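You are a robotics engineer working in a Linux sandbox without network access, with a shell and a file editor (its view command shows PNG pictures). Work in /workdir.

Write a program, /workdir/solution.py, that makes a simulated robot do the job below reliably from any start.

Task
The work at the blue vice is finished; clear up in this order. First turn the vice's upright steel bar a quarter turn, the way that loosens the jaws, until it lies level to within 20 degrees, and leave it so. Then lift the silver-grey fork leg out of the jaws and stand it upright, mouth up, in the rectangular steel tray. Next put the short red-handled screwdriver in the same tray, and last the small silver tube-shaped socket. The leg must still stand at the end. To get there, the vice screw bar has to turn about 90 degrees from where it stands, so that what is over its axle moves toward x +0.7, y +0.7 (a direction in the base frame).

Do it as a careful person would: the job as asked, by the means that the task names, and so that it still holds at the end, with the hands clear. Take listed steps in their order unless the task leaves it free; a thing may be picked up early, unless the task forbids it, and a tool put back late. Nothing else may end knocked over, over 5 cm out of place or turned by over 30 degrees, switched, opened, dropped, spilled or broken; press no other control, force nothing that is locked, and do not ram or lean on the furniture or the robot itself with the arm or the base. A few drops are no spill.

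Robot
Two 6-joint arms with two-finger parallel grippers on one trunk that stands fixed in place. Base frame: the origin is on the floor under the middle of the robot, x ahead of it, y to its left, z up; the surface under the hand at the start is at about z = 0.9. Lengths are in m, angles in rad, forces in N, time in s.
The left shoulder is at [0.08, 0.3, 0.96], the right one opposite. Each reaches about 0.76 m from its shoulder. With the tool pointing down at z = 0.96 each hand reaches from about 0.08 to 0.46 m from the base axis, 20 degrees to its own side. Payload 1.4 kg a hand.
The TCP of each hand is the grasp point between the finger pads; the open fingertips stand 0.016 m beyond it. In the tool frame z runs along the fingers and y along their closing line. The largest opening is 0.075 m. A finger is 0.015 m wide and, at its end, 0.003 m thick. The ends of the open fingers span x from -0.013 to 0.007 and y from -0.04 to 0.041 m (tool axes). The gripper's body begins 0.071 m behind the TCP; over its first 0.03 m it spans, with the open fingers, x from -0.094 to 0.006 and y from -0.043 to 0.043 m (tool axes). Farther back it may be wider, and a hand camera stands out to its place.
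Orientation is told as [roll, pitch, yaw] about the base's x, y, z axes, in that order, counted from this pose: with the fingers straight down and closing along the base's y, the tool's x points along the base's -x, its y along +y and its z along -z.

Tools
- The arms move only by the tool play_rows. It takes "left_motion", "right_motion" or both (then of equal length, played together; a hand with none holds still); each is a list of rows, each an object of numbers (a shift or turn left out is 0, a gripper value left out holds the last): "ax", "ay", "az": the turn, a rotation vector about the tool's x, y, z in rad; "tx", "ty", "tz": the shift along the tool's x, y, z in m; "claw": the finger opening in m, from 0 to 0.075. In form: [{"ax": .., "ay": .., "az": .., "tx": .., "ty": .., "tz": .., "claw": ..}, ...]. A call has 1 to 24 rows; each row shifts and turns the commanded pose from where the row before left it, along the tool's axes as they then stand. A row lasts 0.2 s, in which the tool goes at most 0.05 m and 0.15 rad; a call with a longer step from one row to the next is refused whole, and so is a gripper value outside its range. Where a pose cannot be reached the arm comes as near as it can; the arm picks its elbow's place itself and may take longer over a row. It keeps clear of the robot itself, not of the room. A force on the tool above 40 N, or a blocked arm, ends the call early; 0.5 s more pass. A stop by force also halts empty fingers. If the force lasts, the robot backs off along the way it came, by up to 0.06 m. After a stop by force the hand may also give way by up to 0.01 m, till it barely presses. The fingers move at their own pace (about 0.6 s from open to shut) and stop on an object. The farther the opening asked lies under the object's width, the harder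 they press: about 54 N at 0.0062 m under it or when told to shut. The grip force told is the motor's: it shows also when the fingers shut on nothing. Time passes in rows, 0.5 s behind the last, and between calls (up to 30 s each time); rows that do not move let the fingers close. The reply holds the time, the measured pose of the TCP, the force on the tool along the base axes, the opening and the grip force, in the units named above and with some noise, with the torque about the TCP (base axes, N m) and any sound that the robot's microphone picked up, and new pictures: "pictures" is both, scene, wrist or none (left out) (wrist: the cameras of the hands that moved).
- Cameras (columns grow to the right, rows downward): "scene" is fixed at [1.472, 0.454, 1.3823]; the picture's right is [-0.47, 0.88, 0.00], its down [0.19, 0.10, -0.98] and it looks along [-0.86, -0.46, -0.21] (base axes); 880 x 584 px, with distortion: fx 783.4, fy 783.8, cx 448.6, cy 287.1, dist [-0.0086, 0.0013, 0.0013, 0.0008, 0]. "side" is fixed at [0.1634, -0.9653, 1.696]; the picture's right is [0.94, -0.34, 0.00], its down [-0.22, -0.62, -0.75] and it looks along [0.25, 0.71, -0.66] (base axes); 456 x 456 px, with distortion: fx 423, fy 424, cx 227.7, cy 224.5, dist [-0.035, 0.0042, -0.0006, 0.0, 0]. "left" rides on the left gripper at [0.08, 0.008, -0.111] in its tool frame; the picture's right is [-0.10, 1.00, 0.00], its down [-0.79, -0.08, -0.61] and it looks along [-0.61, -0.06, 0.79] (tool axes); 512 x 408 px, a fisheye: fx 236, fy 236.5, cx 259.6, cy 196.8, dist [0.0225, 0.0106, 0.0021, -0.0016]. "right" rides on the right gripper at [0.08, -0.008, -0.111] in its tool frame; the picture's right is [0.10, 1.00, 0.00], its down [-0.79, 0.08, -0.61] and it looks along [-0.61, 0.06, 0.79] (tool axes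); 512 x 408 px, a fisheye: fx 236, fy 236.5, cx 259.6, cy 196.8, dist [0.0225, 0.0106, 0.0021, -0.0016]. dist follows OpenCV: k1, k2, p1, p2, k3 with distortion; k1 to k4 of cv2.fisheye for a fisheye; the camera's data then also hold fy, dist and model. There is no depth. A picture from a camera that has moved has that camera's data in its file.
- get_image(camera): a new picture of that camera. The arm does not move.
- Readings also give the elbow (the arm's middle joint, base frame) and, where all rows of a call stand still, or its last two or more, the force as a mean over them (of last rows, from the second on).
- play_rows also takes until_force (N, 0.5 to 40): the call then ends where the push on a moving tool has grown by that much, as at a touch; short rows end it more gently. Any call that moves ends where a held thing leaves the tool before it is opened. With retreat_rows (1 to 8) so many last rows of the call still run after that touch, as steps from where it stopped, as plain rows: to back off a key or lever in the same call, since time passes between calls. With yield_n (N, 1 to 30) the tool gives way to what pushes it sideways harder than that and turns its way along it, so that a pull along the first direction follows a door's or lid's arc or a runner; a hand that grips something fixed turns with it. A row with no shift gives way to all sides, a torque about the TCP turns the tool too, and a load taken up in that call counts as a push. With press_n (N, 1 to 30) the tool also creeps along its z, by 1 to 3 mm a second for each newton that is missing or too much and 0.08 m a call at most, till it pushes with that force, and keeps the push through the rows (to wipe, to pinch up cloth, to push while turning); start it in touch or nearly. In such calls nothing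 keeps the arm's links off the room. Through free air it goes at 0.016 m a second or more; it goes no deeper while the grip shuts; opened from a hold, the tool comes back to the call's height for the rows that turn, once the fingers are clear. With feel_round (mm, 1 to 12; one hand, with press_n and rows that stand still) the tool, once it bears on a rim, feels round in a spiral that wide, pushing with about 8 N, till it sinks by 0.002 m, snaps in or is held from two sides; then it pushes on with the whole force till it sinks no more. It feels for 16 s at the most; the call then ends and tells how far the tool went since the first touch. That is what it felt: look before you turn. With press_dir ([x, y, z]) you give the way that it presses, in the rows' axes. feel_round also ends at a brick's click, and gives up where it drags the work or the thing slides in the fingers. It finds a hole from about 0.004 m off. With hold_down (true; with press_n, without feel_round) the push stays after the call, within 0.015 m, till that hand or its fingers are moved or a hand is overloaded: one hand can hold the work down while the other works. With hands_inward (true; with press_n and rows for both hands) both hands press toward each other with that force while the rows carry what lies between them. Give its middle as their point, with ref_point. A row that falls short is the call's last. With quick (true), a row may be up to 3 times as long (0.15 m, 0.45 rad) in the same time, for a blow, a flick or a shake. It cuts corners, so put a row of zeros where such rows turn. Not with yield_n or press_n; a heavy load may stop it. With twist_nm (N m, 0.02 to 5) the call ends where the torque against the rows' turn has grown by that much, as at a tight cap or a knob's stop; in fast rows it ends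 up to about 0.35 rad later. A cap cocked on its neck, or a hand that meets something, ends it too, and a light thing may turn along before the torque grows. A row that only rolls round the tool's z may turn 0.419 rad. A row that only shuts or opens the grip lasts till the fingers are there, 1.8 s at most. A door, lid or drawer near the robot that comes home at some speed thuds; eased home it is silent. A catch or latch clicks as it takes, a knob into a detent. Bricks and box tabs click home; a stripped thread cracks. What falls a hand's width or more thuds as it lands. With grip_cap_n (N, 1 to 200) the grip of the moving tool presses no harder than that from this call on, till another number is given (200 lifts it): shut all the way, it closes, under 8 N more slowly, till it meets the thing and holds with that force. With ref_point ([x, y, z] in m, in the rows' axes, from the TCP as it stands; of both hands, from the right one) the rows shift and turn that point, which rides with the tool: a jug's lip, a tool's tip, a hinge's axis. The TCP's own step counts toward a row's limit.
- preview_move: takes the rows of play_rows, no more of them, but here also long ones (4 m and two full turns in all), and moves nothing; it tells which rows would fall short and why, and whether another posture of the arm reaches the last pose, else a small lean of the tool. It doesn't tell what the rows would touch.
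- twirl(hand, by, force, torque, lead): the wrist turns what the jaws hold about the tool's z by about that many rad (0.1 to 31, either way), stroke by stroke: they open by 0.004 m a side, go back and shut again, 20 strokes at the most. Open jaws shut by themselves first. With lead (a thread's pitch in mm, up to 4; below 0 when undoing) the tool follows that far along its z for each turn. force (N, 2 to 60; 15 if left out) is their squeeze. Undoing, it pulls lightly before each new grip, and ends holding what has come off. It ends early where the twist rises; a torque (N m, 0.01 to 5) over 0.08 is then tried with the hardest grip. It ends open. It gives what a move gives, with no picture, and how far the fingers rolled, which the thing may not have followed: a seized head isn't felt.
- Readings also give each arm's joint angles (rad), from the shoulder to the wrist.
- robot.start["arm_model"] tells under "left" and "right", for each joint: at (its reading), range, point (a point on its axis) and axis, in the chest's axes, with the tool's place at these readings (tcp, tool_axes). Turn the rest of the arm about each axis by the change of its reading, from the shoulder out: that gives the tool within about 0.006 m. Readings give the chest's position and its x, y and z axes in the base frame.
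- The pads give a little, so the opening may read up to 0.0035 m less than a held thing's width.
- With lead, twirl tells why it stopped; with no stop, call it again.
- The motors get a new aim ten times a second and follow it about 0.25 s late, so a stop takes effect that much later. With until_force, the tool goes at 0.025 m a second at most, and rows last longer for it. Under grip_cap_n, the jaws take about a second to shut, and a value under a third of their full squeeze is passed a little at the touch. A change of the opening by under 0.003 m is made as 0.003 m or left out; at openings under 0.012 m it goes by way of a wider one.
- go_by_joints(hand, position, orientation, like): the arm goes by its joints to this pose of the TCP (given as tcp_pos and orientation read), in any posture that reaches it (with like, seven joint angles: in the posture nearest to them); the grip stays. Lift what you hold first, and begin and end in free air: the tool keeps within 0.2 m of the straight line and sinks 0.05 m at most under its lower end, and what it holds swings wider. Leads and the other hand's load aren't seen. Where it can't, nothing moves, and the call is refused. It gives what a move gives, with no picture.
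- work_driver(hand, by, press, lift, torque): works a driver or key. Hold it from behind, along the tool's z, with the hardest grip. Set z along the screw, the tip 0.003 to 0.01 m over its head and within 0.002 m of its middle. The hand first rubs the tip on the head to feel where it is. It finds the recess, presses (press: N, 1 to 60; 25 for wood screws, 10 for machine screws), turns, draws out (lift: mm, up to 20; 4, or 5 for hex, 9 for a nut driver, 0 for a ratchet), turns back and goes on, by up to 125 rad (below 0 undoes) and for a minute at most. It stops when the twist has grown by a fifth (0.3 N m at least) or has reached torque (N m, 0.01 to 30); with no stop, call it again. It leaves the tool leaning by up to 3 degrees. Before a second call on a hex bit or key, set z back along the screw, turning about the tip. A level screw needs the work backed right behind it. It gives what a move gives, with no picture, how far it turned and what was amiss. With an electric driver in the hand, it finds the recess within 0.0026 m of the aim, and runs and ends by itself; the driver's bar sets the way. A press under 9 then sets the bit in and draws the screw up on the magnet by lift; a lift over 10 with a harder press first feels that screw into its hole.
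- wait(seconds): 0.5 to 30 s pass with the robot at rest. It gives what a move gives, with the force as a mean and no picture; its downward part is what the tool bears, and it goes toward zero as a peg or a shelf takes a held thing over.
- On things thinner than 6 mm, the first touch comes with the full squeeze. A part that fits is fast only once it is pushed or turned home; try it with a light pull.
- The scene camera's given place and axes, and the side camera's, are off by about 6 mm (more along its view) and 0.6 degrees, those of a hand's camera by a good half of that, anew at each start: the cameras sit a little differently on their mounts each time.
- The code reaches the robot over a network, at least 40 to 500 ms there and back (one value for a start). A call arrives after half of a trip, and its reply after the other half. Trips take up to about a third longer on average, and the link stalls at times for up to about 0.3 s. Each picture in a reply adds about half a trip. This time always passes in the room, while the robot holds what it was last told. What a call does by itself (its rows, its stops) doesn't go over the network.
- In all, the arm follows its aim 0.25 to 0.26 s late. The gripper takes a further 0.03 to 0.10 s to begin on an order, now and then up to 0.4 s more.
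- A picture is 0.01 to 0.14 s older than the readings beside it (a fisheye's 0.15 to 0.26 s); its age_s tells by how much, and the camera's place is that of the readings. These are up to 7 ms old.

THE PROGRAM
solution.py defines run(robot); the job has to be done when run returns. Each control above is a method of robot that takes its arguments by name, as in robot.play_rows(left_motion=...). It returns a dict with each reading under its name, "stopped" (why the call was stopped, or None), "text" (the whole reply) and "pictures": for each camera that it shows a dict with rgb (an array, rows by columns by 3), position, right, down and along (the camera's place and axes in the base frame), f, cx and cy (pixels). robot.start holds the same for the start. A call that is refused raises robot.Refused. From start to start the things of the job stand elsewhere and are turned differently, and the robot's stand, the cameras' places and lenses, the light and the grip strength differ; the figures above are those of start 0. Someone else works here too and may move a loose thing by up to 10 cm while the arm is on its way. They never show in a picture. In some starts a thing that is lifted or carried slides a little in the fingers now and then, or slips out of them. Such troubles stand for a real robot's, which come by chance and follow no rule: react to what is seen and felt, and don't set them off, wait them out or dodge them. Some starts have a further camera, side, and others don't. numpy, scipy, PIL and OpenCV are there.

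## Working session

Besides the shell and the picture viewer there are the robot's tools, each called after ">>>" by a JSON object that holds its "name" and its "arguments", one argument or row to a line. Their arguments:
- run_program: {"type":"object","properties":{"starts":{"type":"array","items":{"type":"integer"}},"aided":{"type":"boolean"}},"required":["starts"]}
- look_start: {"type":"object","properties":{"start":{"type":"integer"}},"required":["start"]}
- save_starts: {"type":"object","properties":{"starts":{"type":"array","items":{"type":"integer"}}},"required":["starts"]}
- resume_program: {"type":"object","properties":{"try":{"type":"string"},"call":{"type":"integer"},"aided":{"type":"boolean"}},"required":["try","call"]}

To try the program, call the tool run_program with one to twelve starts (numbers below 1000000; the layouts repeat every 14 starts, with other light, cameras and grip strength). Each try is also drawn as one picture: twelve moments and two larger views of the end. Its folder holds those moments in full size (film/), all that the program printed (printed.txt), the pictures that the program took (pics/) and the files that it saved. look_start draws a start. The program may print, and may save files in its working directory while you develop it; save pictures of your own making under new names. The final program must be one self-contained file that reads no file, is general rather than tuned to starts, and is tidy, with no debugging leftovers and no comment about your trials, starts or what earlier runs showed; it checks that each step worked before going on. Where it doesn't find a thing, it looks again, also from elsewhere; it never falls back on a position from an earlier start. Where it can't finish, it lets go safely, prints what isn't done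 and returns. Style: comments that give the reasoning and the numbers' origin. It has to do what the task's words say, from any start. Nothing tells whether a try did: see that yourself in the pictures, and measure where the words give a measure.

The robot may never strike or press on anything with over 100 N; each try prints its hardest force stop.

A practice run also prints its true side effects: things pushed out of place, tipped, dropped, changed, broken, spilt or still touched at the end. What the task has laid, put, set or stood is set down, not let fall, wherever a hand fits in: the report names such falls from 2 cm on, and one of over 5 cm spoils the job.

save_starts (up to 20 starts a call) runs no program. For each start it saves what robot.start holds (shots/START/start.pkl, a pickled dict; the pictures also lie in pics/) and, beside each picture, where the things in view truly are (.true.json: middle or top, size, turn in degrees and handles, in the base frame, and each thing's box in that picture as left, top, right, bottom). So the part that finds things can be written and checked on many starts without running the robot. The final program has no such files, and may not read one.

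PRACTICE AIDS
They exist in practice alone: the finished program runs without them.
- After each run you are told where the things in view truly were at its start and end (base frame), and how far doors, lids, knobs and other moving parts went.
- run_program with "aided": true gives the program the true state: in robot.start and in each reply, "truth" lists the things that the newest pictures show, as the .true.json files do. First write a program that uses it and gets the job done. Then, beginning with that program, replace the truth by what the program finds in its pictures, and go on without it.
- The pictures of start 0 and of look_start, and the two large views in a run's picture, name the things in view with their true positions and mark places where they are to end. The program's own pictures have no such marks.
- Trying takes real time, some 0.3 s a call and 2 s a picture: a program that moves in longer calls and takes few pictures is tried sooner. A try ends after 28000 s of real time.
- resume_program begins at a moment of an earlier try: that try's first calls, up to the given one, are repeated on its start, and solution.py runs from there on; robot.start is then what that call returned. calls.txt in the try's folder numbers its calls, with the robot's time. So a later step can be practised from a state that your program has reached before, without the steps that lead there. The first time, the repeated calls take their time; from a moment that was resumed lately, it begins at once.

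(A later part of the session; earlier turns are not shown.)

View /workdir/tmp/a.png

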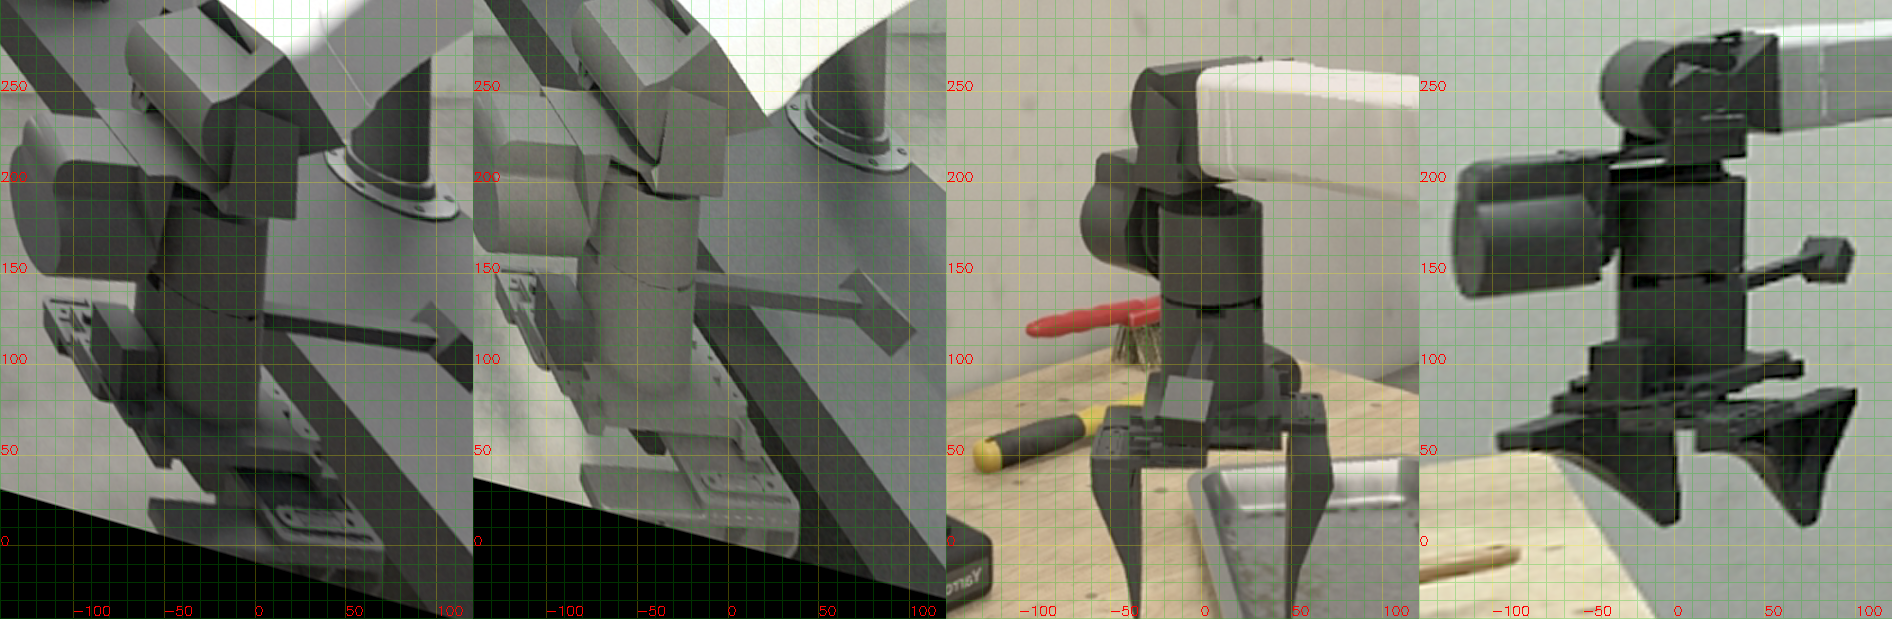

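```bash
cd /workdir && ls -la && cat base.py && cat motion0.py
```

```text
total 100
drwxr-xr-x  7 agent agent 4096 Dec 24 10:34 .
drwxr-xr-x 22 root  root  4096 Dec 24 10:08 ..
-rw-r--r--  1 agent agent 3420 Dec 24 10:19 base.py
-rw-r--r--  1 agent agent 2957 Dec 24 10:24 dev.py
-rw-r--r--  1 agent agent  863 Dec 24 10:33 errfit.py
-rw-r--r--  1 agent agent 2464 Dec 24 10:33 errfit2.py
-rw-r--r--  1 agent agent 1077 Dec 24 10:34 errfit3.py
-rw-r--r--  1 agent agent 2309 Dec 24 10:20 exp1.py
-rw-r--r--  1 agent agent 1788 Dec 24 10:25 exp2.py
-rw-r--r--  1 agent agent 5138 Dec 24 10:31 fit0.py
-rw-r--r--  1 agent agent 4752 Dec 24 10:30 model0.py
-rw-r--r--  1 agent agent  809 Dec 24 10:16 mont.py
-rw-r--r--  1 agent agent 2351 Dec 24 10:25 motion0.py
-rw-r--r--  1 agent agent 2370 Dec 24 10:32 optmodel.py
drwxr-xr-x  2 agent agent 4096 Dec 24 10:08 pics
drwxr-xr-x  9 agent agent 4096 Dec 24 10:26 runs
drwxr-xr-x 22 agent agent 4096 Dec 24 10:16 shots
-rw-r--r--  1 agent agent 7559 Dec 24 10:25 solution.py
drwxr-xr-x  3 agent agent 4096 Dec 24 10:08 start0
-rw-r--r--  1 agent agent  961 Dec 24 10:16 summ.py
drwxr-xr-x  2 agent agent 4096 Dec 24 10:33 tmp
import numpy as np, cv2, pickle, time
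from scipy.spatial.transform import Rotation as Rot
np.set_printoptions(precision=4,suppress=True,linewidth=160)
DOWN=np.diag([-1.0,1.0,-1.0])
def rv(v): return cv2.Rodrigues(np.asarray(v,float))[0]
def logR(R): return Rot.from_matrix(R).as_rotvec()
def unit(v):
    v=np.asarray(v,float); return v/np.linalg.norm(v)
def rpy2R(o): return Rot.from_euler('xyz',o).as_matrix()@DOWN
def R2rpy(R): return Rot.from_matrix(R@DOWN).as_euler('xyz')
def toolR(heading,tilt,roll=0.0):
    return rv([0,0,heading])@rv([0,-tilt,0])@DOWN@rv([0,0,roll])
J=[0,1,3,4,5,6]
class Kin:
    def __init__(s,start,side):
        m=start['arm_model'][side]
        s.at=np.array(m['at'])[J]; r=np.array(m['range'])[J]; s.lo,s.hi=r.T
        s.pt=np.array(m['point'])[J]+[0,0,0.96]; s.ax=np.array(m['axis'])[J]
        s.ax/=np.linalg.norm(s.ax,axis=1)[:,None]
        s.tcp=np.array(m['tcp'])+[0,0,0.96]
        s.R=Rot.from_matrix(np.array(m['tool_axes']).T).as_matrix()
    def fk(s,q,full=False):
        R=np.eye(3);t=np.zeros(3);P=[];A=[]
        for i in range(6):
            P.append(R@s.pt[i]+t);A.append(R@s.ax[i])
            r=rv(s.ax[i]*(q[i]-s.at[i])); t=t+R@(s.pt[i]-r@s.pt[i]); R=R@r
        p=R@s.tcp+t
        if full: return p,R@s.R,np.array(P),np.array(A)
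        return p,R@s.R
    def ik(s,p,R,q0=None,margin=0.03):
        q=np.array(s.at if q0 is None else q0,float)
        for it in range(60):
            pp,RR,P,A=s.fk(q,True)
            e=np.r_[p-pp,0.2*logR(R@RR.T)]
            if np.linalg.norm(e)<1e-4: break
            Jm=np.r_[np.cross(A,pp-P).T,0.2*A.T]
            d=np.linalg.solve(Jm.T@Jm+1e-4*np.eye(6),Jm.T@e)
            d*=min(1,0.4/np.abs(d).max())
            q=np.clip(q+d,s.lo+margin,s.hi-margin)
        return q,np.linalg.norm(e)
class Cam:
    def __init__(s,d):
        s.p=np.array(d['position'],float)
        s.R=Rot.from_matrix(np.array([d['right'],d['down'],d['along']],float).T).as_matrix()
        s.f=np.array([d['f'],d.get('fy',d['f'])]); s.c=np.array([d['cx'],d['cy']])
        s.k=np.array(d.get('dist',[0]*5),float); s.fish=d.get('model')=='fisheye'; s.rgb=d.get('rgb')
    def proj_cam(s,X):
        X=np.asarray(X,float);k=s.k
        if s.fish:
            r=np.hypot(X[...,0],X[...,1])+1e-12; th=np.arctan2(r,X[...,2]);t2=th*th
            d=th*(1+t2*(k[0]+t2*(k[1]+t2*(k[2]+t2*k[3]))))
            return X[...,:2]*(d/r)[...,None]*s.f+s.c
        x=X[...,0]/X[...,2];y=X[...,1]/X[...,2];r2=x*x+y*y
        g=1+r2*(k[0]+r2*(k[1]+r2*k[4]))
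        return np.stack([x*g+2*k[2]*x*y+k[3]*(r2+2*x*x),y*g+k[2]*(r2+2*y*y)+2*k[3]*x*y],-1)*s.f+s.c
    def proj(s,X): return s.proj_cam((np.asarray(X,float)-s.p)@s.R)
    def ray(s,uv):
        m=(np.asarray(uv,float)-s.c)/s.f;k=s.k
        if s.fish:
            d=np.linalg.norm(m,axis=-1)+1e-12;th=d.copy()
            for _ in range(8):
                t2=th*th; th=d/(1+t2*(k[0]+t2*(k[1]+t2*(k[2]+t2*k[3]))))
            v=np.concatenate([m*(np.sin(th)/d)[...,None],np.cos(th)[...,None]],-1)
        else:
            x=m.copy()
            for _ in range(6):
                v=np.concatenate([x,np.ones(x.shape[:-1]+(1,))],-1)
                x=x+m-(s.proj_cam(v)-s.c)/s.f
            v=np.concatenate([x,np.ones(x.shape[:-1]+(1,))],-1); v/=np.linalg.norm(v,axis=-1,keepdims=True)
        return v@s.R.T
    def hit(s,uv,z):
        d=s.ray(uv); return s.p+d*((z-s.p[2])/d[...,2])[...,None]
LOG=[]
d2r=np.radians
class Arm:
    def __init__(s,robot,side):
        s.robot,s.side=robot,side; s.k=Kin(robot.start,side); s.read(robot.start); s.sync()
    def read(s,r):
        s.r=r; s.p=np.array(r[s.side+'_tcp_pos']); s.R=rpy2R(r[s.side+'_orientation']); s.q=np.array(r[s.side+'_joint angles'])[J]
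        s.F=np.array(r[s.side+'_force']); s.w=r[s.side+'_grip_width']
    def sync(s): s.cp,s.cR=s.p.copy(),s.R.copy()
    def reach(s,p,R): return s.k.ik(np.array(p,float),R,s.q,0.05)[1]<1e-3
    def path(s,p,R,step,turn,joint=False):
        p=np.array(p,float); w=logR(s.cR.T@R)
        n=int(max(1,np.ceil(np.linalg.norm(p-s.cp)/step),np.ceil(np.linalg.norm(w)/turn)))
        P=[(s.cp+(p-s.cp)*i/n,s.cR@rv(w*i/n)) for i in range(1,n+1)]
        q=s.q; ok=not joint
        for a,b in P:
            q,e=s.k.ik(a,b,q,0.0); ok&=e<1e-3
        if ok: return P
        q0=s.k.ik(s.cp,s.cR,s.q,0.0)[0]; q1=s.k.ik(p,R,q,0.02)[0]; n=int(n*1.6)+1
        return [s.k.fk(q0+(q1-q0)*i/n) for i in range(1,n+1)]
    def play(s,P,claw=None,tag='',**kw):
        for i in range(0,len(P),24):
            rows=[]
            for p,R in P[i:i+24]:
                t=s.cR.T@(p-s.cp);w=logR(s.cR.T@R)
                rows.append(dict(zip(('tx','ty','tz','ax','ay','az'),map(float,np.r_[t,w]))))
                if claw is not None: rows[-1]['claw']=float(claw)
                s.cp,s.cR=p,R
            r=s.robot.play_rows(**{s.side+'_motion':rows},**kw); s.read(r)
            short=any('out of reach' in k for k in r)
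            if tag: print(tag,s.side,'t',r['time'],'p',s.p,'err',((s.p-s.cp)*1000).round(1),np.degrees(logR(s.R@s.cR.T)).round(1),'F',s.F,'M',r[s.side+'_moment'],'w',s.w,r[s.side+'_finger_force'],r['stopped'] or '','SHORT' if short else '',[(k,v) for k,v in r.items() if 'sound' in k or 'hear' in k] or '')
            if r['stopped'] or short: s.sync(); break
        return r
    def move(s,p,R=None,step=0.035,turn=0.12,**kw):
        return s.play(s.path(p,s.cR if R is None else R,step,turn),**kw)
    def look(s,cam=None,tag=''):
        cam=cam or s.side
        r=s.robot.get_image(camera=cam)
        LOG.append(dict(tag=tag,cam=cam,pic=r['pictures'][cam],truth=r.get('truth'),read={k:v for k,v in s.r.items() if k not in('pictures','truth')}))
        return r
def truthd(l): return {t['name']:t for t in l if 'top' not in t}
```

```bash
cd /workdir && cat model0.py && cat fit0.py && cat dev.py && cat mont.py
```

```text
from dev import *
from scipy.spatial import ConvexHull
def box(x0,x1,y,z0,z1,y0=None): return np.array([[a,b,c] for a in(x0,x1) for b in(-y if y0 is None else y0,y) for c in(z0,z1)],float)
def prism(prof,y): return np.array([[a,b,c] for a,c in prof for b in(-y,y)],float)
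def slab(P,z0,z1): return np.r_[np.c_[P,np.full(len(P),z0)],np.c_[P,np.full(len(P),z1)]]
def lathe(prof,n=20):
    a=np.arange(n)*2*np.pi/n+0.05
    return np.array([[r*np.cos(t),r*np.sin(t),z] for z,r in prof for t in a])
P0=dict(bx0=8,bx1=142,by=70,br=18,bz=12,fx0=25,fx1=135,fy=40,fz=75,fx2=80,fx3=48,top=122,jx=43,jy=75,jz=96,pj=25,
  mx0=25,mx1=76,mz0=28,mz1=65,mx2=62,mz2=95,mx3=50,my=40,sy=18,sz=30,hr=12.5,hx=108,rr=4.5,kr=6.5,bl=83,barx=93,barz=46,
  lx=18.75,ly=22,lc=4,lz=242,tr=19.5,tz=325,tz2=349,mr=24.5,ltop=386,ugz=293,ugy=36,ugr=8,g1=153,g2=223,gy=36,gr=8,gw=27,
  tx=102.5,ty=140.5,trad=35,trz=30)
def vice_parts(p):
    g=type('g',(),p)
    base=rrect((g.bx1-g.bx0)/2,g.by,g.br,4)+[(g.bx1+g.bx0)/2,0]
    parts=[('blue',slab(base,0,g.bz)),('blue',box(g.fx0,g.fx1,g.fy,g.bz,g.fz)),
      ('blue',prism([(g.fx0,g.fz),(g.fx2,g.fz),(g.fx3,g.top),(g.fx0,g.top)],g.fy)),
      ('blue',box(g.pj,g.jx,g.jy,g.jz,g.top)),('blue',box(-g.jx,-g.pj,g.jy,g.jz,g.top)),
      ('steel',box(18.75,g.pj,g.jy,g.jz,g.top)),('steel',box(-g.pj,-18.75,g.jy,g.jz,g.top)),
      ('blue',prism([(-g.mx0,g.mz0),(-g.mx1,g.mz0),(-g.mx1,g.mz1),(-g.mx2,g.mz2),(-g.mx3,g.top),(-g.mx0,g.top)],g.my)),
      ('steel',box(-g.mx0,g.fx0,g.sy,g.sz,62)),
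      ('bar',lathe([(-g.hx,g.hr),(-g.mx1,g.hr)])[:,[2,0,1]]+[0,0,g.barz]),
      ('bar',lathe([(-g.bl+10,g.rr),(g.bl-10,g.rr)],12)+[-g.barx,0,g.barz])]
    for s in(1,-1): parts.append(('bar',lathe([(s*(g.bl-12),g.rr),(s*(g.bl-8),g.kr),(s*g.bl,1)],12)+[-g.barx,0,g.barz]))
    return parts
def leg_parts(p):
    g=type('g',(),p)
    sq=np.array([[sx*(g.lx-a),sy*(g.ly-b)] for sx in(1,-1) for sy in(1,-1) for a,b in((0,g.lc),(g.lc,0))])
    def lug(y,z,r): return lathe([(-7,r),(7,r)],12)[:,[2,0,1]]+[0,y,z]
    return [('leg',slab(sq,62,g.lz)),('leg',lathe([(g.lz,g.tr),(g.tz,g.tr)],24)),('leg',lathe([(g.tz,g.tr),(g.tz2,g.mr),(g.ltop,g.mr)],24)),
      ('leg',lug(g.ugy,g.ugz,g.ugr)),('leg',box(-4,4,g.ugy,g.ugz-6,g.ugz+6,0)),('leg',lug(-g.gy,g.g1,g.gr)),('leg',lug(-g.gy,g.g2,g.gr)),('leg',box(-4,4,0,g.g1,g.g2,-g.gw))]
def tray_parts(p):
    g=type('g',(),p); return [('tray',slab(rrect(g.tx,g.ty,g.trad,7),g.trz,33))]
class Model:
    def __init__(s,parts):
        s.lab=[l for l,_ in parts]; s.V=np.concatenate([v for _,v in parts])/1000; s.eq=[];E=[];o=0
        for k,(_,v) in enumerate(parts):
            v=v/1000;h=ConvexHull(v); s.eq.append(np.unique(h.equations.round(6),axis=0))
            for f,nb in enumerate(h.neighbors):
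                for j,g in enumerate(nb):
                    if g>f and h.equations[f,:3]@h.equations[g,:3]<0.9999:
                        a,b=np.delete(h.simplices[f],j); E.append(np.r_[k,a+o,b+o,h.equations[f],h.equations[g]])
            o+=len(v)
        E=np.array(E); s.ep,s.ea,s.eb=E[:,:3].astype(int).T; s.f1,s.f2=E[:,3:7],E[:,7:]
    def cast(s,c,D):
        T=np.full((len(s.eq),len(D)),np.inf)
        for k,e in enumerate(s.eq):
            den=D@e[:,:3].T; t=-(e[:,:3]@c+e[:,3])/np.where(np.abs(den)<1e-12,1e-12,den)
            t0=np.where(den<0,t,-np.inf).max(1); t1=np.where(den>=0,t,np.inf).min(1)
            T[k]=np.where((t0<t1)&(t0>0),t0,np.inf)
        return T
    def outline(s,c,ang):
        c1=np.r_[c,1]; e=np.flatnonzero((s.f1@c1)*(s.f2@c1)<0)
        A,B=s.V[s.ea[e]],s.V[s.eb[e]]; ua=(A-c)/np.linalg.norm(A-c,axis=1)[:,None];ub=(B-c)/np.linalg.norm(B-c,axis=1)[:,None]
        ln=np.linalg.norm(ua-ub,axis=1)/ang; cum=np.r_[0,np.cumsum(ln)]; t=np.arange(0.5,cum[-1]); i=np.searchsorted(cum,t)-1; fr=(t-cum[i])/ln[i]; e=e[i]
        X=A[i]+(B-A)[i]*fr[:,None]; N=np.cross((B-A)[i],X-c); N/=np.linalg.norm(N,axis=1)[:,None]
        N*=np.sign((N*(s.f1[e,:3]+s.f2[e,:3])).sum(1))[:,None]
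        d=np.linalg.norm(X-c,axis=1)[:,None]; own=s.ep[e]; lab=np.array(s.lab+['none']); ok=np.ones(len(X),bool)
        for sg in(-1,1):
            T=s.cast(c,X+sg*N*d*ang*0.25-c); first=np.where(np.isfinite(T.min(0)),T.argmin(0),-1)
            if sg<0: ok&=first==own
            else: out=lab[first]; ok&=(out!=lab[own])&(T.min(0)>1-0.004/d[:,0])
        return dict(X=X[ok],N=N[ok],ins=lab[own][ok],out=out[ok],a=s.ea[e][ok],b=s.eb[e][ok],fr=fr[ok])
def samp(im,uv):
    uv=np.asarray(uv,np.float32); sh=uv.shape[:-1]; u=uv.reshape(-1,2); n=len(u); pad=(-n)%256
    u=np.r_[u,np.zeros((pad,2),np.float32)].reshape(-1,256,2)
    r=cv2.remap(im,u[...,0],u[...,1],cv2.INTER_LINEAR,borderMode=cv2.BORDER_REPLICATE)
    return r.reshape((-1,)+im.shape[2:])[:n].reshape(sh+im.shape[2:])
from model0 import *
import copy
def prep(cam):
    f=cam.rgb.astype(np.float32); h,w=f.shape[:2]
    g=cv2.GaussianBlur(f,(0,0),0.8); l=np.log(g+12)
    cam.f32=cv2.GaussianBlur(f,(0,0),0.5)
    u=l[...,2]-l[...,0]
    cam.maps={'blue':np.clip((u-0.3)/0.35,0,1),'tray':np.clip((u+0.35)/0.35,0,1.2)}
    m=np.zeros((h,w),np.uint8); m[3:-3,3:-3]=1
    if cam.fish:
        yy,xx=np.mgrid[:h,:w]; m[np.hypot(xx-cam.c[0],yy-cam.c[1])>268]=0
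        for P in([(185,160),(210,160),(212,290),(100,290),(100,262)],[(305,155),(335,155),(430,270),(400,300),(308,290)],[(100,272),(430,272),(350,408),(170,408)]):
            cv2.fillPoly(m,[np.array(P,np.int32)],0)
    cam.valid=m.astype(np.float32)
def moved(cam,d):
    c=copy.copy(cam); c.p=cam.p+d[:3]; c.R=rv(d[3:])@cam.R; return c
def outlines(cam,objs,px=4):
    S=[]
    for name,M,o,R in objs:
        s=M.outline((cam.p-o)@R,px/cam.f[0]); s['Xw']=s['X']@R.T+o; s['Nw']=s['N']@R.T; s['obj']=np.full(len(s['X']),name)
        ok=np.ones(len(s['X']),bool)
        for n2,M2,o2,R2 in objs:
            if n2!=name: ok&=M2.cast((cam.p-o2)@R2,(s['Xw']-cam.p)@R2).min(0)>1
        ok&=((s['Xw']-cam.p)@cam.R)[:,2]>0.02
        S.append({k:v[ok] for k,v in s.items()})
    return {k:np.concatenate([s[k] for s in S]) for k in S[0]}
def imnorm(cam,S):
    uv=cam.proj(S['Xw']); 
    ray=S['Xw']-cam.p; T=np.cross(ray,S['Nw']); t=cam.proj(S['Xw']+1e-4*T/np.linalg.norm(T,axis=1)[:,None])-uv
    n=np.c_[t[:,1],-t[:,0]]; n/=np.linalg.norm(n,axis=1)[:,None]
    n*=np.sign(((cam.proj(S['Xw']+1e-4*S['Nw'])-uv)*n).sum(1))[:,None]
    return uv,n
def coarse(cam,objs,sig,rng):
    S=outlines(cam,objs,7); uv,n=imnorm(cam,S)
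    kind=np.where((S['ins']=='blue'),1,np.where(S['out']=='blue',-1,np.where(S['ins']=='tray',2,0)))
    k=(kind!=0)&(samp(cam.valid,uv)>0.5); X=S['Xw'][k];n=n[k];kind=kind[k]
    if len(X)<15: return None
    best=np.zeros(6);sg=np.array(sig,float);elite=best[None]
    for s,N in((6,1500),(4,600),(2.5,500),(1.5,400),(1.2,300)):
        D=elite[rng.integers(len(elite),size=N)]+rng.normal(size=(N,6))*sg; D[:len(elite)]=elite
        Rs=Rot.from_rotvec(D[:,3:]).as_matrix()@cam.R
        U=cam.proj_cam((X[None]-cam.p-D[:,None,:3])@Rs)
        sc=0
        for name,kk in(('blue',np.abs(kind)==1),('tray',kind==2)):
            if kk.any():
                m=cv2.GaussianBlur(cam.maps[name],(0,0),s*0.6);u=U[:,kk]
                sc=sc+((samp(m,u-s*n[kk])-samp(m,u+s*n[kk]))*np.sign(kind[kk])*samp(cam.valid,u)).sum(1)
        sc=sc-0.3*((D/sig)**2).sum(1)
        o=np.argsort(-sc)[:12]; elite=D[o]; sg=sg*0.45
    return moved(cam,elite[0])
def measure(cam,S,rad):
    uv,n=imnorm(cam,S); t=np.c_[-n[:,1],n[:,0]]; off=np.arange(-rad-2,rad+2.01,0.5)
    P=uv[:,None]+off[None,:,None]*n[:,None]
    prof=sum(samp(cam.f32,P+k*t[:,None]) for k in(-1.2,0,1.2))/3
    l=np.log(prof+12); u=l[...,2]-l[...,0]
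    G=np.linalg.norm(prof[:,4:]-prof[:,:-4],axis=2)/(prof[:,4:]+prof[:,:-4]+60).mean(2)*2
    G=G[:,2:-2]; du=(u[:,:-8]-u[:,8:]); o=off[4:-4]
    sign=np.where((S['ins']=='blue')|(S['ins']=='tray'),1,np.where(S['out']=='blue',-1,0))[:,None]
    need=np.where(S['ins']=='tray',0.12,0.35)[:,None]
    pk=np.zeros_like(G,bool);pk[:,1:-1]=(G[:,1:-1]>=G[:,:-2])&(G[:,1:-1]>G[:,2:])
    sc=np.where(pk,np.minimum(G/0.25,1)*np.where(sign==0,0.7,np.clip(du*sign/need,0,1.3)),0)
    j=(sc*np.exp(-0.5*(o/(0.7*rad))**2)).argmax(1).clip(1,len(o)-2); i=np.arange(len(j))
    a,b,c=G[i,j-1],G[i,j],G[i,j+1]; d=o[j]+0.25*(a-c)/np.minimum(a-2*b+c,-1e-6)
    w=np.minimum(sc[i,j],1)*(sc[i,j]>0.3)*(samp(cam.valid,uv)>0.99)
    return uv+np.clip(d,-rad,rad)[:,None]*n,n,w
def refine(cam,cam0,objs,sig,rads=(5,4,3,2.5,2)):
    for rad in rads:
        S=outlines(cam,objs,3); m,n,w=measure(cam,S,rad)
        for it in range(4):
            res=lambda c:((c.proj(S['Xw'])-m)*n).sum(1)
            r=res(cam);Jm=np.array([(res(moved(cam,e*1e-5))-r)/1e-5 for e in np.eye(6)]).T
            W=w/(1+(r/(rad*0.3))**2)/1.5**2; d0=np.r_[cam.p-cam0.p,logR(cam.R@cam0.R.T)]
            H=Jm.T@(W[:,None]*Jm)+np.diag(1/np.square(sig)); cam=moved(cam,-np.linalg.solve(H,Jm.T@(W*r)+d0/np.square(sig)))
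    vis=samp(cam.valid,m)>0.99
    return cam,S,m,n,w,res(cam),np.linalg.inv(H),vis
def objects(p,th):
    o,R=viceframe(th);t=th['small steel tray']
    return [('vice',MV,o,R),('tray',MT,np.r_[t['centre'][:2],0.9],rv([0,0,np.radians(t['yaw'])]))]
def setmodel(p):
    global MV,MT
    MV=Model(vice_parts(p)+leg_parts(p));MT=Model(tray_parts(p))
def draw(cam,S,m,w,s=2):
    im=cv2.resize(cam.rgb[...,::-1],None,fx=s,fy=s,interpolation=cv2.INTER_CUBIC);uv=cam.proj(S['Xw'])
    for a,b,ww in zip(uv,m,w):
        cv2.circle(im,tuple((((a+.5)*s-.5)*16).astype(int)),16,(0,255,0) if ww>0 and np.linalg.norm(a-b)<1 else (0,0,255),-1,cv2.LINE_AA,4)
    return im
def dataset():
    D=[]
    for i in range(20):
        s,th=load(i)
        for c in('scene','side'): D.append(dict(start=i,cam=c,pic=s['pictures'][c],th=th))
    for i in (1,3,0,9,12,6):
        st,L=pickle.load(open(f'runs/003_start{i}/log.pkl','rb'));s,th=load(i)
        for l in L: D.append(dict(l,start=i,th=th,st=st))
    return D
from base import *
import json,glob
from mont import mont
def load(i):
    s=pickle.load(open(f'shots/{i}/start.pkl','rb')); th={}
    for f in glob.glob(f'shots/{i}/pics/*.true.json'):
        for t in json.load(open(f))['things']:
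            if 'top' not in t: th[t['name']]=t
    return s,th
def truthd(l): return {t['name']:t for t in l if 'top' not in t}
def viceframe(th):
    t=th['fork leg']; return np.array([t['centre'][0],t['centre'][1],0.9]),rv([0,0,np.radians(t['yaw'])])
def rect(cam,o,u,v,ur,vr,res=0.0004,grid=0.01):
    a=np.arange(ur[0],ur[1],res);b=np.arange(vr[1],vr[0],-res)
    X=o+a[None,:,None]*u+b[:,None,None]*v
    uv=cam.proj(X).astype(np.float32)
    im=cv2.remap(np.ascontiguousarray(cam.rgb[...,::-1]),uv[...,0],uv[...,1],cv2.INTER_CUBIC)
    im=(255*(im/255.)**0.75).astype(np.uint8)
    ov=im.copy()
    for g in np.arange(np.ceil(ur[0]/grid),ur[1]/grid):
        x=int(round((g*grid-ur[0])/res)); cv2.line(ov,(x,0),(x,len(b)),(0,255,255) if g%5==0 else (0,200,0),1)
    for g in np.arange(np.ceil(vr[0]/grid),vr[1]/grid):
        y=int(round((vr[1]-g*grid)/res)); cv2.line(ov,(0,y),(len(a),y),(0,255,255) if g%5==0 else (0,200,0),1)
    im=cv2.addWeighted(im,0.75,ov,0.25,0)
    for g in np.arange(np.ceil(ur[0]/grid),ur[1]/grid):
        if g%5==0: cv2.putText(im,str(int(g*grid*1000)),(int((g*grid-ur[0])/res),len(b)-4),0,0.45,(0,0,255),1)
    for g in np.arange(np.ceil(vr[0]/grid),vr[1]/grid):
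        if g%5==0: cv2.putText(im,str(int(g*grid*1000)),(0,int((vr[1]-g*grid)/res)),0,0.45,(0,0,255),1)
    return im
def rrect(a,b,r,n=8):
    P=[]
    for k,(sx,sy) in enumerate([(1,1),(-1,1),(-1,-1),(1,-1)]):
        for t in np.linspace(0,np.pi/2,n)+k*np.pi/2: P.append([sx*(a-r)+r*np.cos(t),sy*(b-r)+r*np.sin(t)])
    return np.array(P)
def dens(P,closed=True,n=10):
    P=np.asarray(P,float)
    if closed: P=np.r_[P,P[:1]]
    return np.concatenate([np.linspace(a,b,n) for a,b in zip(P[:-1],P[1:])])
def overlay(cam,th,s=1):
    im=cv2.resize(cam.rgb[...,::-1],None,fx=s,fy=s,interpolation=cv2.INTER_CUBIC)
    def pl(P,col=(0,255,0)):
        if (((P-cam.p)@cam.R)[:,2]<0.01).any(): return
        cv2.polylines(im,[(((cam.proj(P)+0.5)*s-0.5)*16).astype(np.int32)],False,col,1,cv2.LINE_AA,4)
    if 'small steel tray' in th:
        t=th['small steel tray'];P=np.c_[rrect(.1025,.1405,.035),np.zeros(32)]@rv([0,0,np.radians(t['yaw'])]).T+(t['centre'][:2]+[0.933]); pl(dens(P))
    a=np.linspace(0,6.3,20)
    if '16 mm socket' in th:
        t=th['16 mm socket']; pl(np.c_[.0115*np.cos(a),.0115*np.sin(a),0*a+.016]+t['centre'])
    if 'red screwdriver' in th:
        t=th['red screwdriver'];d=rv([0,0,np.radians(t['yaw'])])[:,0]*.055;pl(dens([t['centre']-d,t['centre']+d],False))
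    if 'fork leg' in th:
        o,R=viceframe(th)
        pl(dens([[0,0,.062],[0,0,.386]],False)@R.T+o);pl(np.c_[.0245*np.cos(a),.0245*np.sin(a),0*a+.386]+o)
        pl(dens([[-.093,0,-.037],[-.093,0,.129]],False)@R.T+o)
    return im
import sys,cv2,numpy as np
def mont(ims,cols,out,scale=1.0,labels=None):
    h=max(i.shape[0] for i in ims); w=max(i.shape[1] for i in ims)
    rows=(len(ims)+cols-1)//cols
    M=np.zeros((rows*h,cols*w,3),np.uint8)
    for k,im in enumerate(ims):
        im=im.copy()
        if labels: cv2.putText(im,str(labels[k]),(5,20),0,0.7,(0,255,255),2)
        M[k//cols*h:k//cols*h+im.shape[0],k%cols*w:k%cols*w+im.shape[1]]=im
    if scale!=1: M=cv2.resize(M,None,fx=scale,fy=scale,interpolation=cv2.INTER_AREA if scale<1 else cv2.INTER_CUBIC)
    cv2.imwrite(out,M)
if __name__=='__main__':
    out,cols,scale=sys.argv[1],int(sys.argv[2]),float(sys.argv[3])
    fs=sys.argv[4:]
    mont([cv2.imread(f) for f in fs],cols,out,scale,[f.split('/')[-3]+'/'+f.split('/')[-1][:-4] if f.count('/')>1 else f for f in fs])
```

View /workdir/start0/pics/000_scene.png

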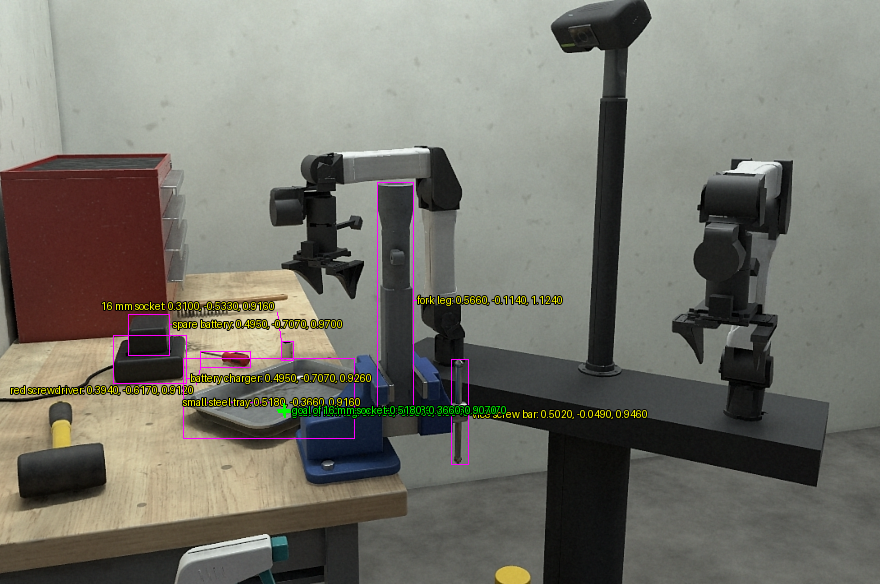

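```bash
cd /workdir && cat summ.py exp2.py errfit3.py && python summ.py 2>/dev/null | head -60; ls runs/* | head -40
```

```text
import pickle,json,glob,sys,numpy as np
for i in map(int,sys.argv[1:]):
    s=pickle.load(open(f'shots/{i}/start.pkl','rb'))
    th={}
    for f in glob.glob(f'shots/{i}/pics/*.true.json'):
        for t in json.load(open(f))['things']:
            th[t['name']+('_top' if 'top' in t else '')]=t
    print('==',i,list(s['pictures']), 'L',s['left_tcp_pos'],'R',s['right_tcp_pos'], 'scene',s['pictures']['scene']['position'], s['pictures']['side']['position'] if 'side' in s['pictures'] else None)
    for n in ['vice screw bar','fork leg','small steel tray','small steel tray_top','red screwdriver','16 mm socket','battery charger']:
        t=th.get(n)
        if t: print('  ',n,{k:v for k,v in t.items() if k not in('name','box','moves','shut_open')})
        else: print('  ',n,None)
    print('   others',[n for n in th if n not in ['vice screw bar','fork leg','small steel tray','small steel tray_top','red screwdriver','16 mm socket','battery charger']])
def run(robot):
    st=robot.start; th=truthd(st['truth']); rng=np.random.default_rng(int(st['pictures']['scene']['f']*10))
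    L,Rr=Arm(robot,'left'),Arm(robot,'right')
    leg=np.array(th['fork leg']['centre']); yaw=d2r(th['fork leg']['yaw']); V=rv([0,0,yaw]); o=np.r_[leg[:2],0.9]
    for a in (L,Rr):
        if a.p[2]<1.0:
            a.move([0.25,a.p[1]+(0.04 if a.p[1]>0.35 else 0),0.9],tag='back'); a.move([0.25,a.p[1],1.0],tag='up')
        a.move([0.22,a.p[1],1.10],toolR(0,d2r(30)),tag='home')
    def clear(a,p,R):
        q,e=a.k.ik(p,R,a.q,0.08)
        if e>1e-3: return False
        for pp,RR in a.path(p,R,0.035,0.12):
            q,e=a.k.ik(pp,RR,a.q); _,_,P,_=a.k.fk(q,True)
            pts=np.r_[np.linspace(P[2],P[3],6),np.linspace(P[3],pp,6),[pp+RR@[0.08,0,-0.111]],[P[4]]]
            if np.hypot(*(pts[:,:2]-leg[:2]).T).min()<0.11: return False
            loc=(pts-o)@V
            if (loc[:,2]<0.07).any() or ((np.abs(loc[:,1])<0.13)&(np.abs(loc[:,0])<0.17)&(loc[:,2]<0.18)).any(): return False
            if (loc[:,0]>0.27).any() or (loc[:,1]<-0.72).any(): return False
        return True
    for a in (Rr,L):
        n=0
        for tries in range(3000):
            if a is Rr:
                p=o+V@[rng.uniform(-0.15,0.24),rng.uniform(-0.7,-0.15),rng.uniform(0.08,0.28)]; h=yaw+rng.uniform(-0.6,0.9)
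            else:
                p=o+V@[rng.uniform(-0.25,0.2),rng.uniform(-0.35,0.05),rng.uniform(0.12,0.28)]; h=yaw+rng.uniform(-1.2,0.1)
            R=toolR(h,d2r(rng.uniform(15,70)),rng.uniform(-0.5,0.5))
            if not clear(a,p,R): continue
            a.move(p,R,tag='look'); a.look(); n+=1
            if n==14: break
        if a is Rr: a.move([0.22,-0.4,1.10],toolR(-0.3,d2r(30)),tag='home')
    pickle.dump((st,LOG),open('log.pkl','wb'))
from errfit2 import *
def design2(a,kind):
    X,sg=design(a,kind);cols=[X];sg=list(sg)
    if 'b' in kind: cols.append(np.eye(6)[:,:3]);sg+=[.012]*3
    if 't' in kind: cols.append(np.r_[a['R'],np.zeros((3,3))]);sg+=[.012]*3
    return np.concatenate(cols,1),np.array(sg)
for kind in('','b','t','bt','bg','bs','bm','bq','be'):
    res=[];sol={}
    for key,A in G.items():
        for j in range(-1,len(A)):
            H=np.diag(1/design2(A[0],kind)[1]**2);b=0
            for m,a in enumerate(A):
                if m!=j: X=design2(a,kind)[0];W=np.linalg.inv(a['C']);H=H+X.T@W@X;b=b+X.T@W@a['e']
            if j<0: sol[key]=np.linalg.solve(H,b)
            elif A[j]['nv']>100:
                e=A[j]['e']-design2(A[j],kind)[0]@np.linalg.solve(H,b);res.append(np.r_[e[:3]*1000,np.degrees(e[3:]@A[j]['R'])])
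    print(kind.ljust(5),(1.48*np.median(np.abs(res),0)).round(2),np.std(res,0).round(2),len(res))
    if kind=='b':
        for k,x in sol.items(): print('    ',k,np.degrees(x[:6]).round(1),(x[6:9]*1000).round(1),np.degrees(x[9:12]).round(1),(x[12:]*1000).round(1))
runs/002_start1:
calls.txt
film
film.png
log.pkl
pics
printed.txt
solution.py

runs/003_start0:
calls.txt
film
film.png
log.pkl
pics
printed.txt
solution.py

runs/003_start1:
calls.txt
film
film.png
log.pkl
pics
printed.txt
solution.py

runs/003_start12:
calls.txt
film
film.png
log.pkl
pics
printed.txt
solution.py

runs/003_start3:
calls.txt
film
film.png
```

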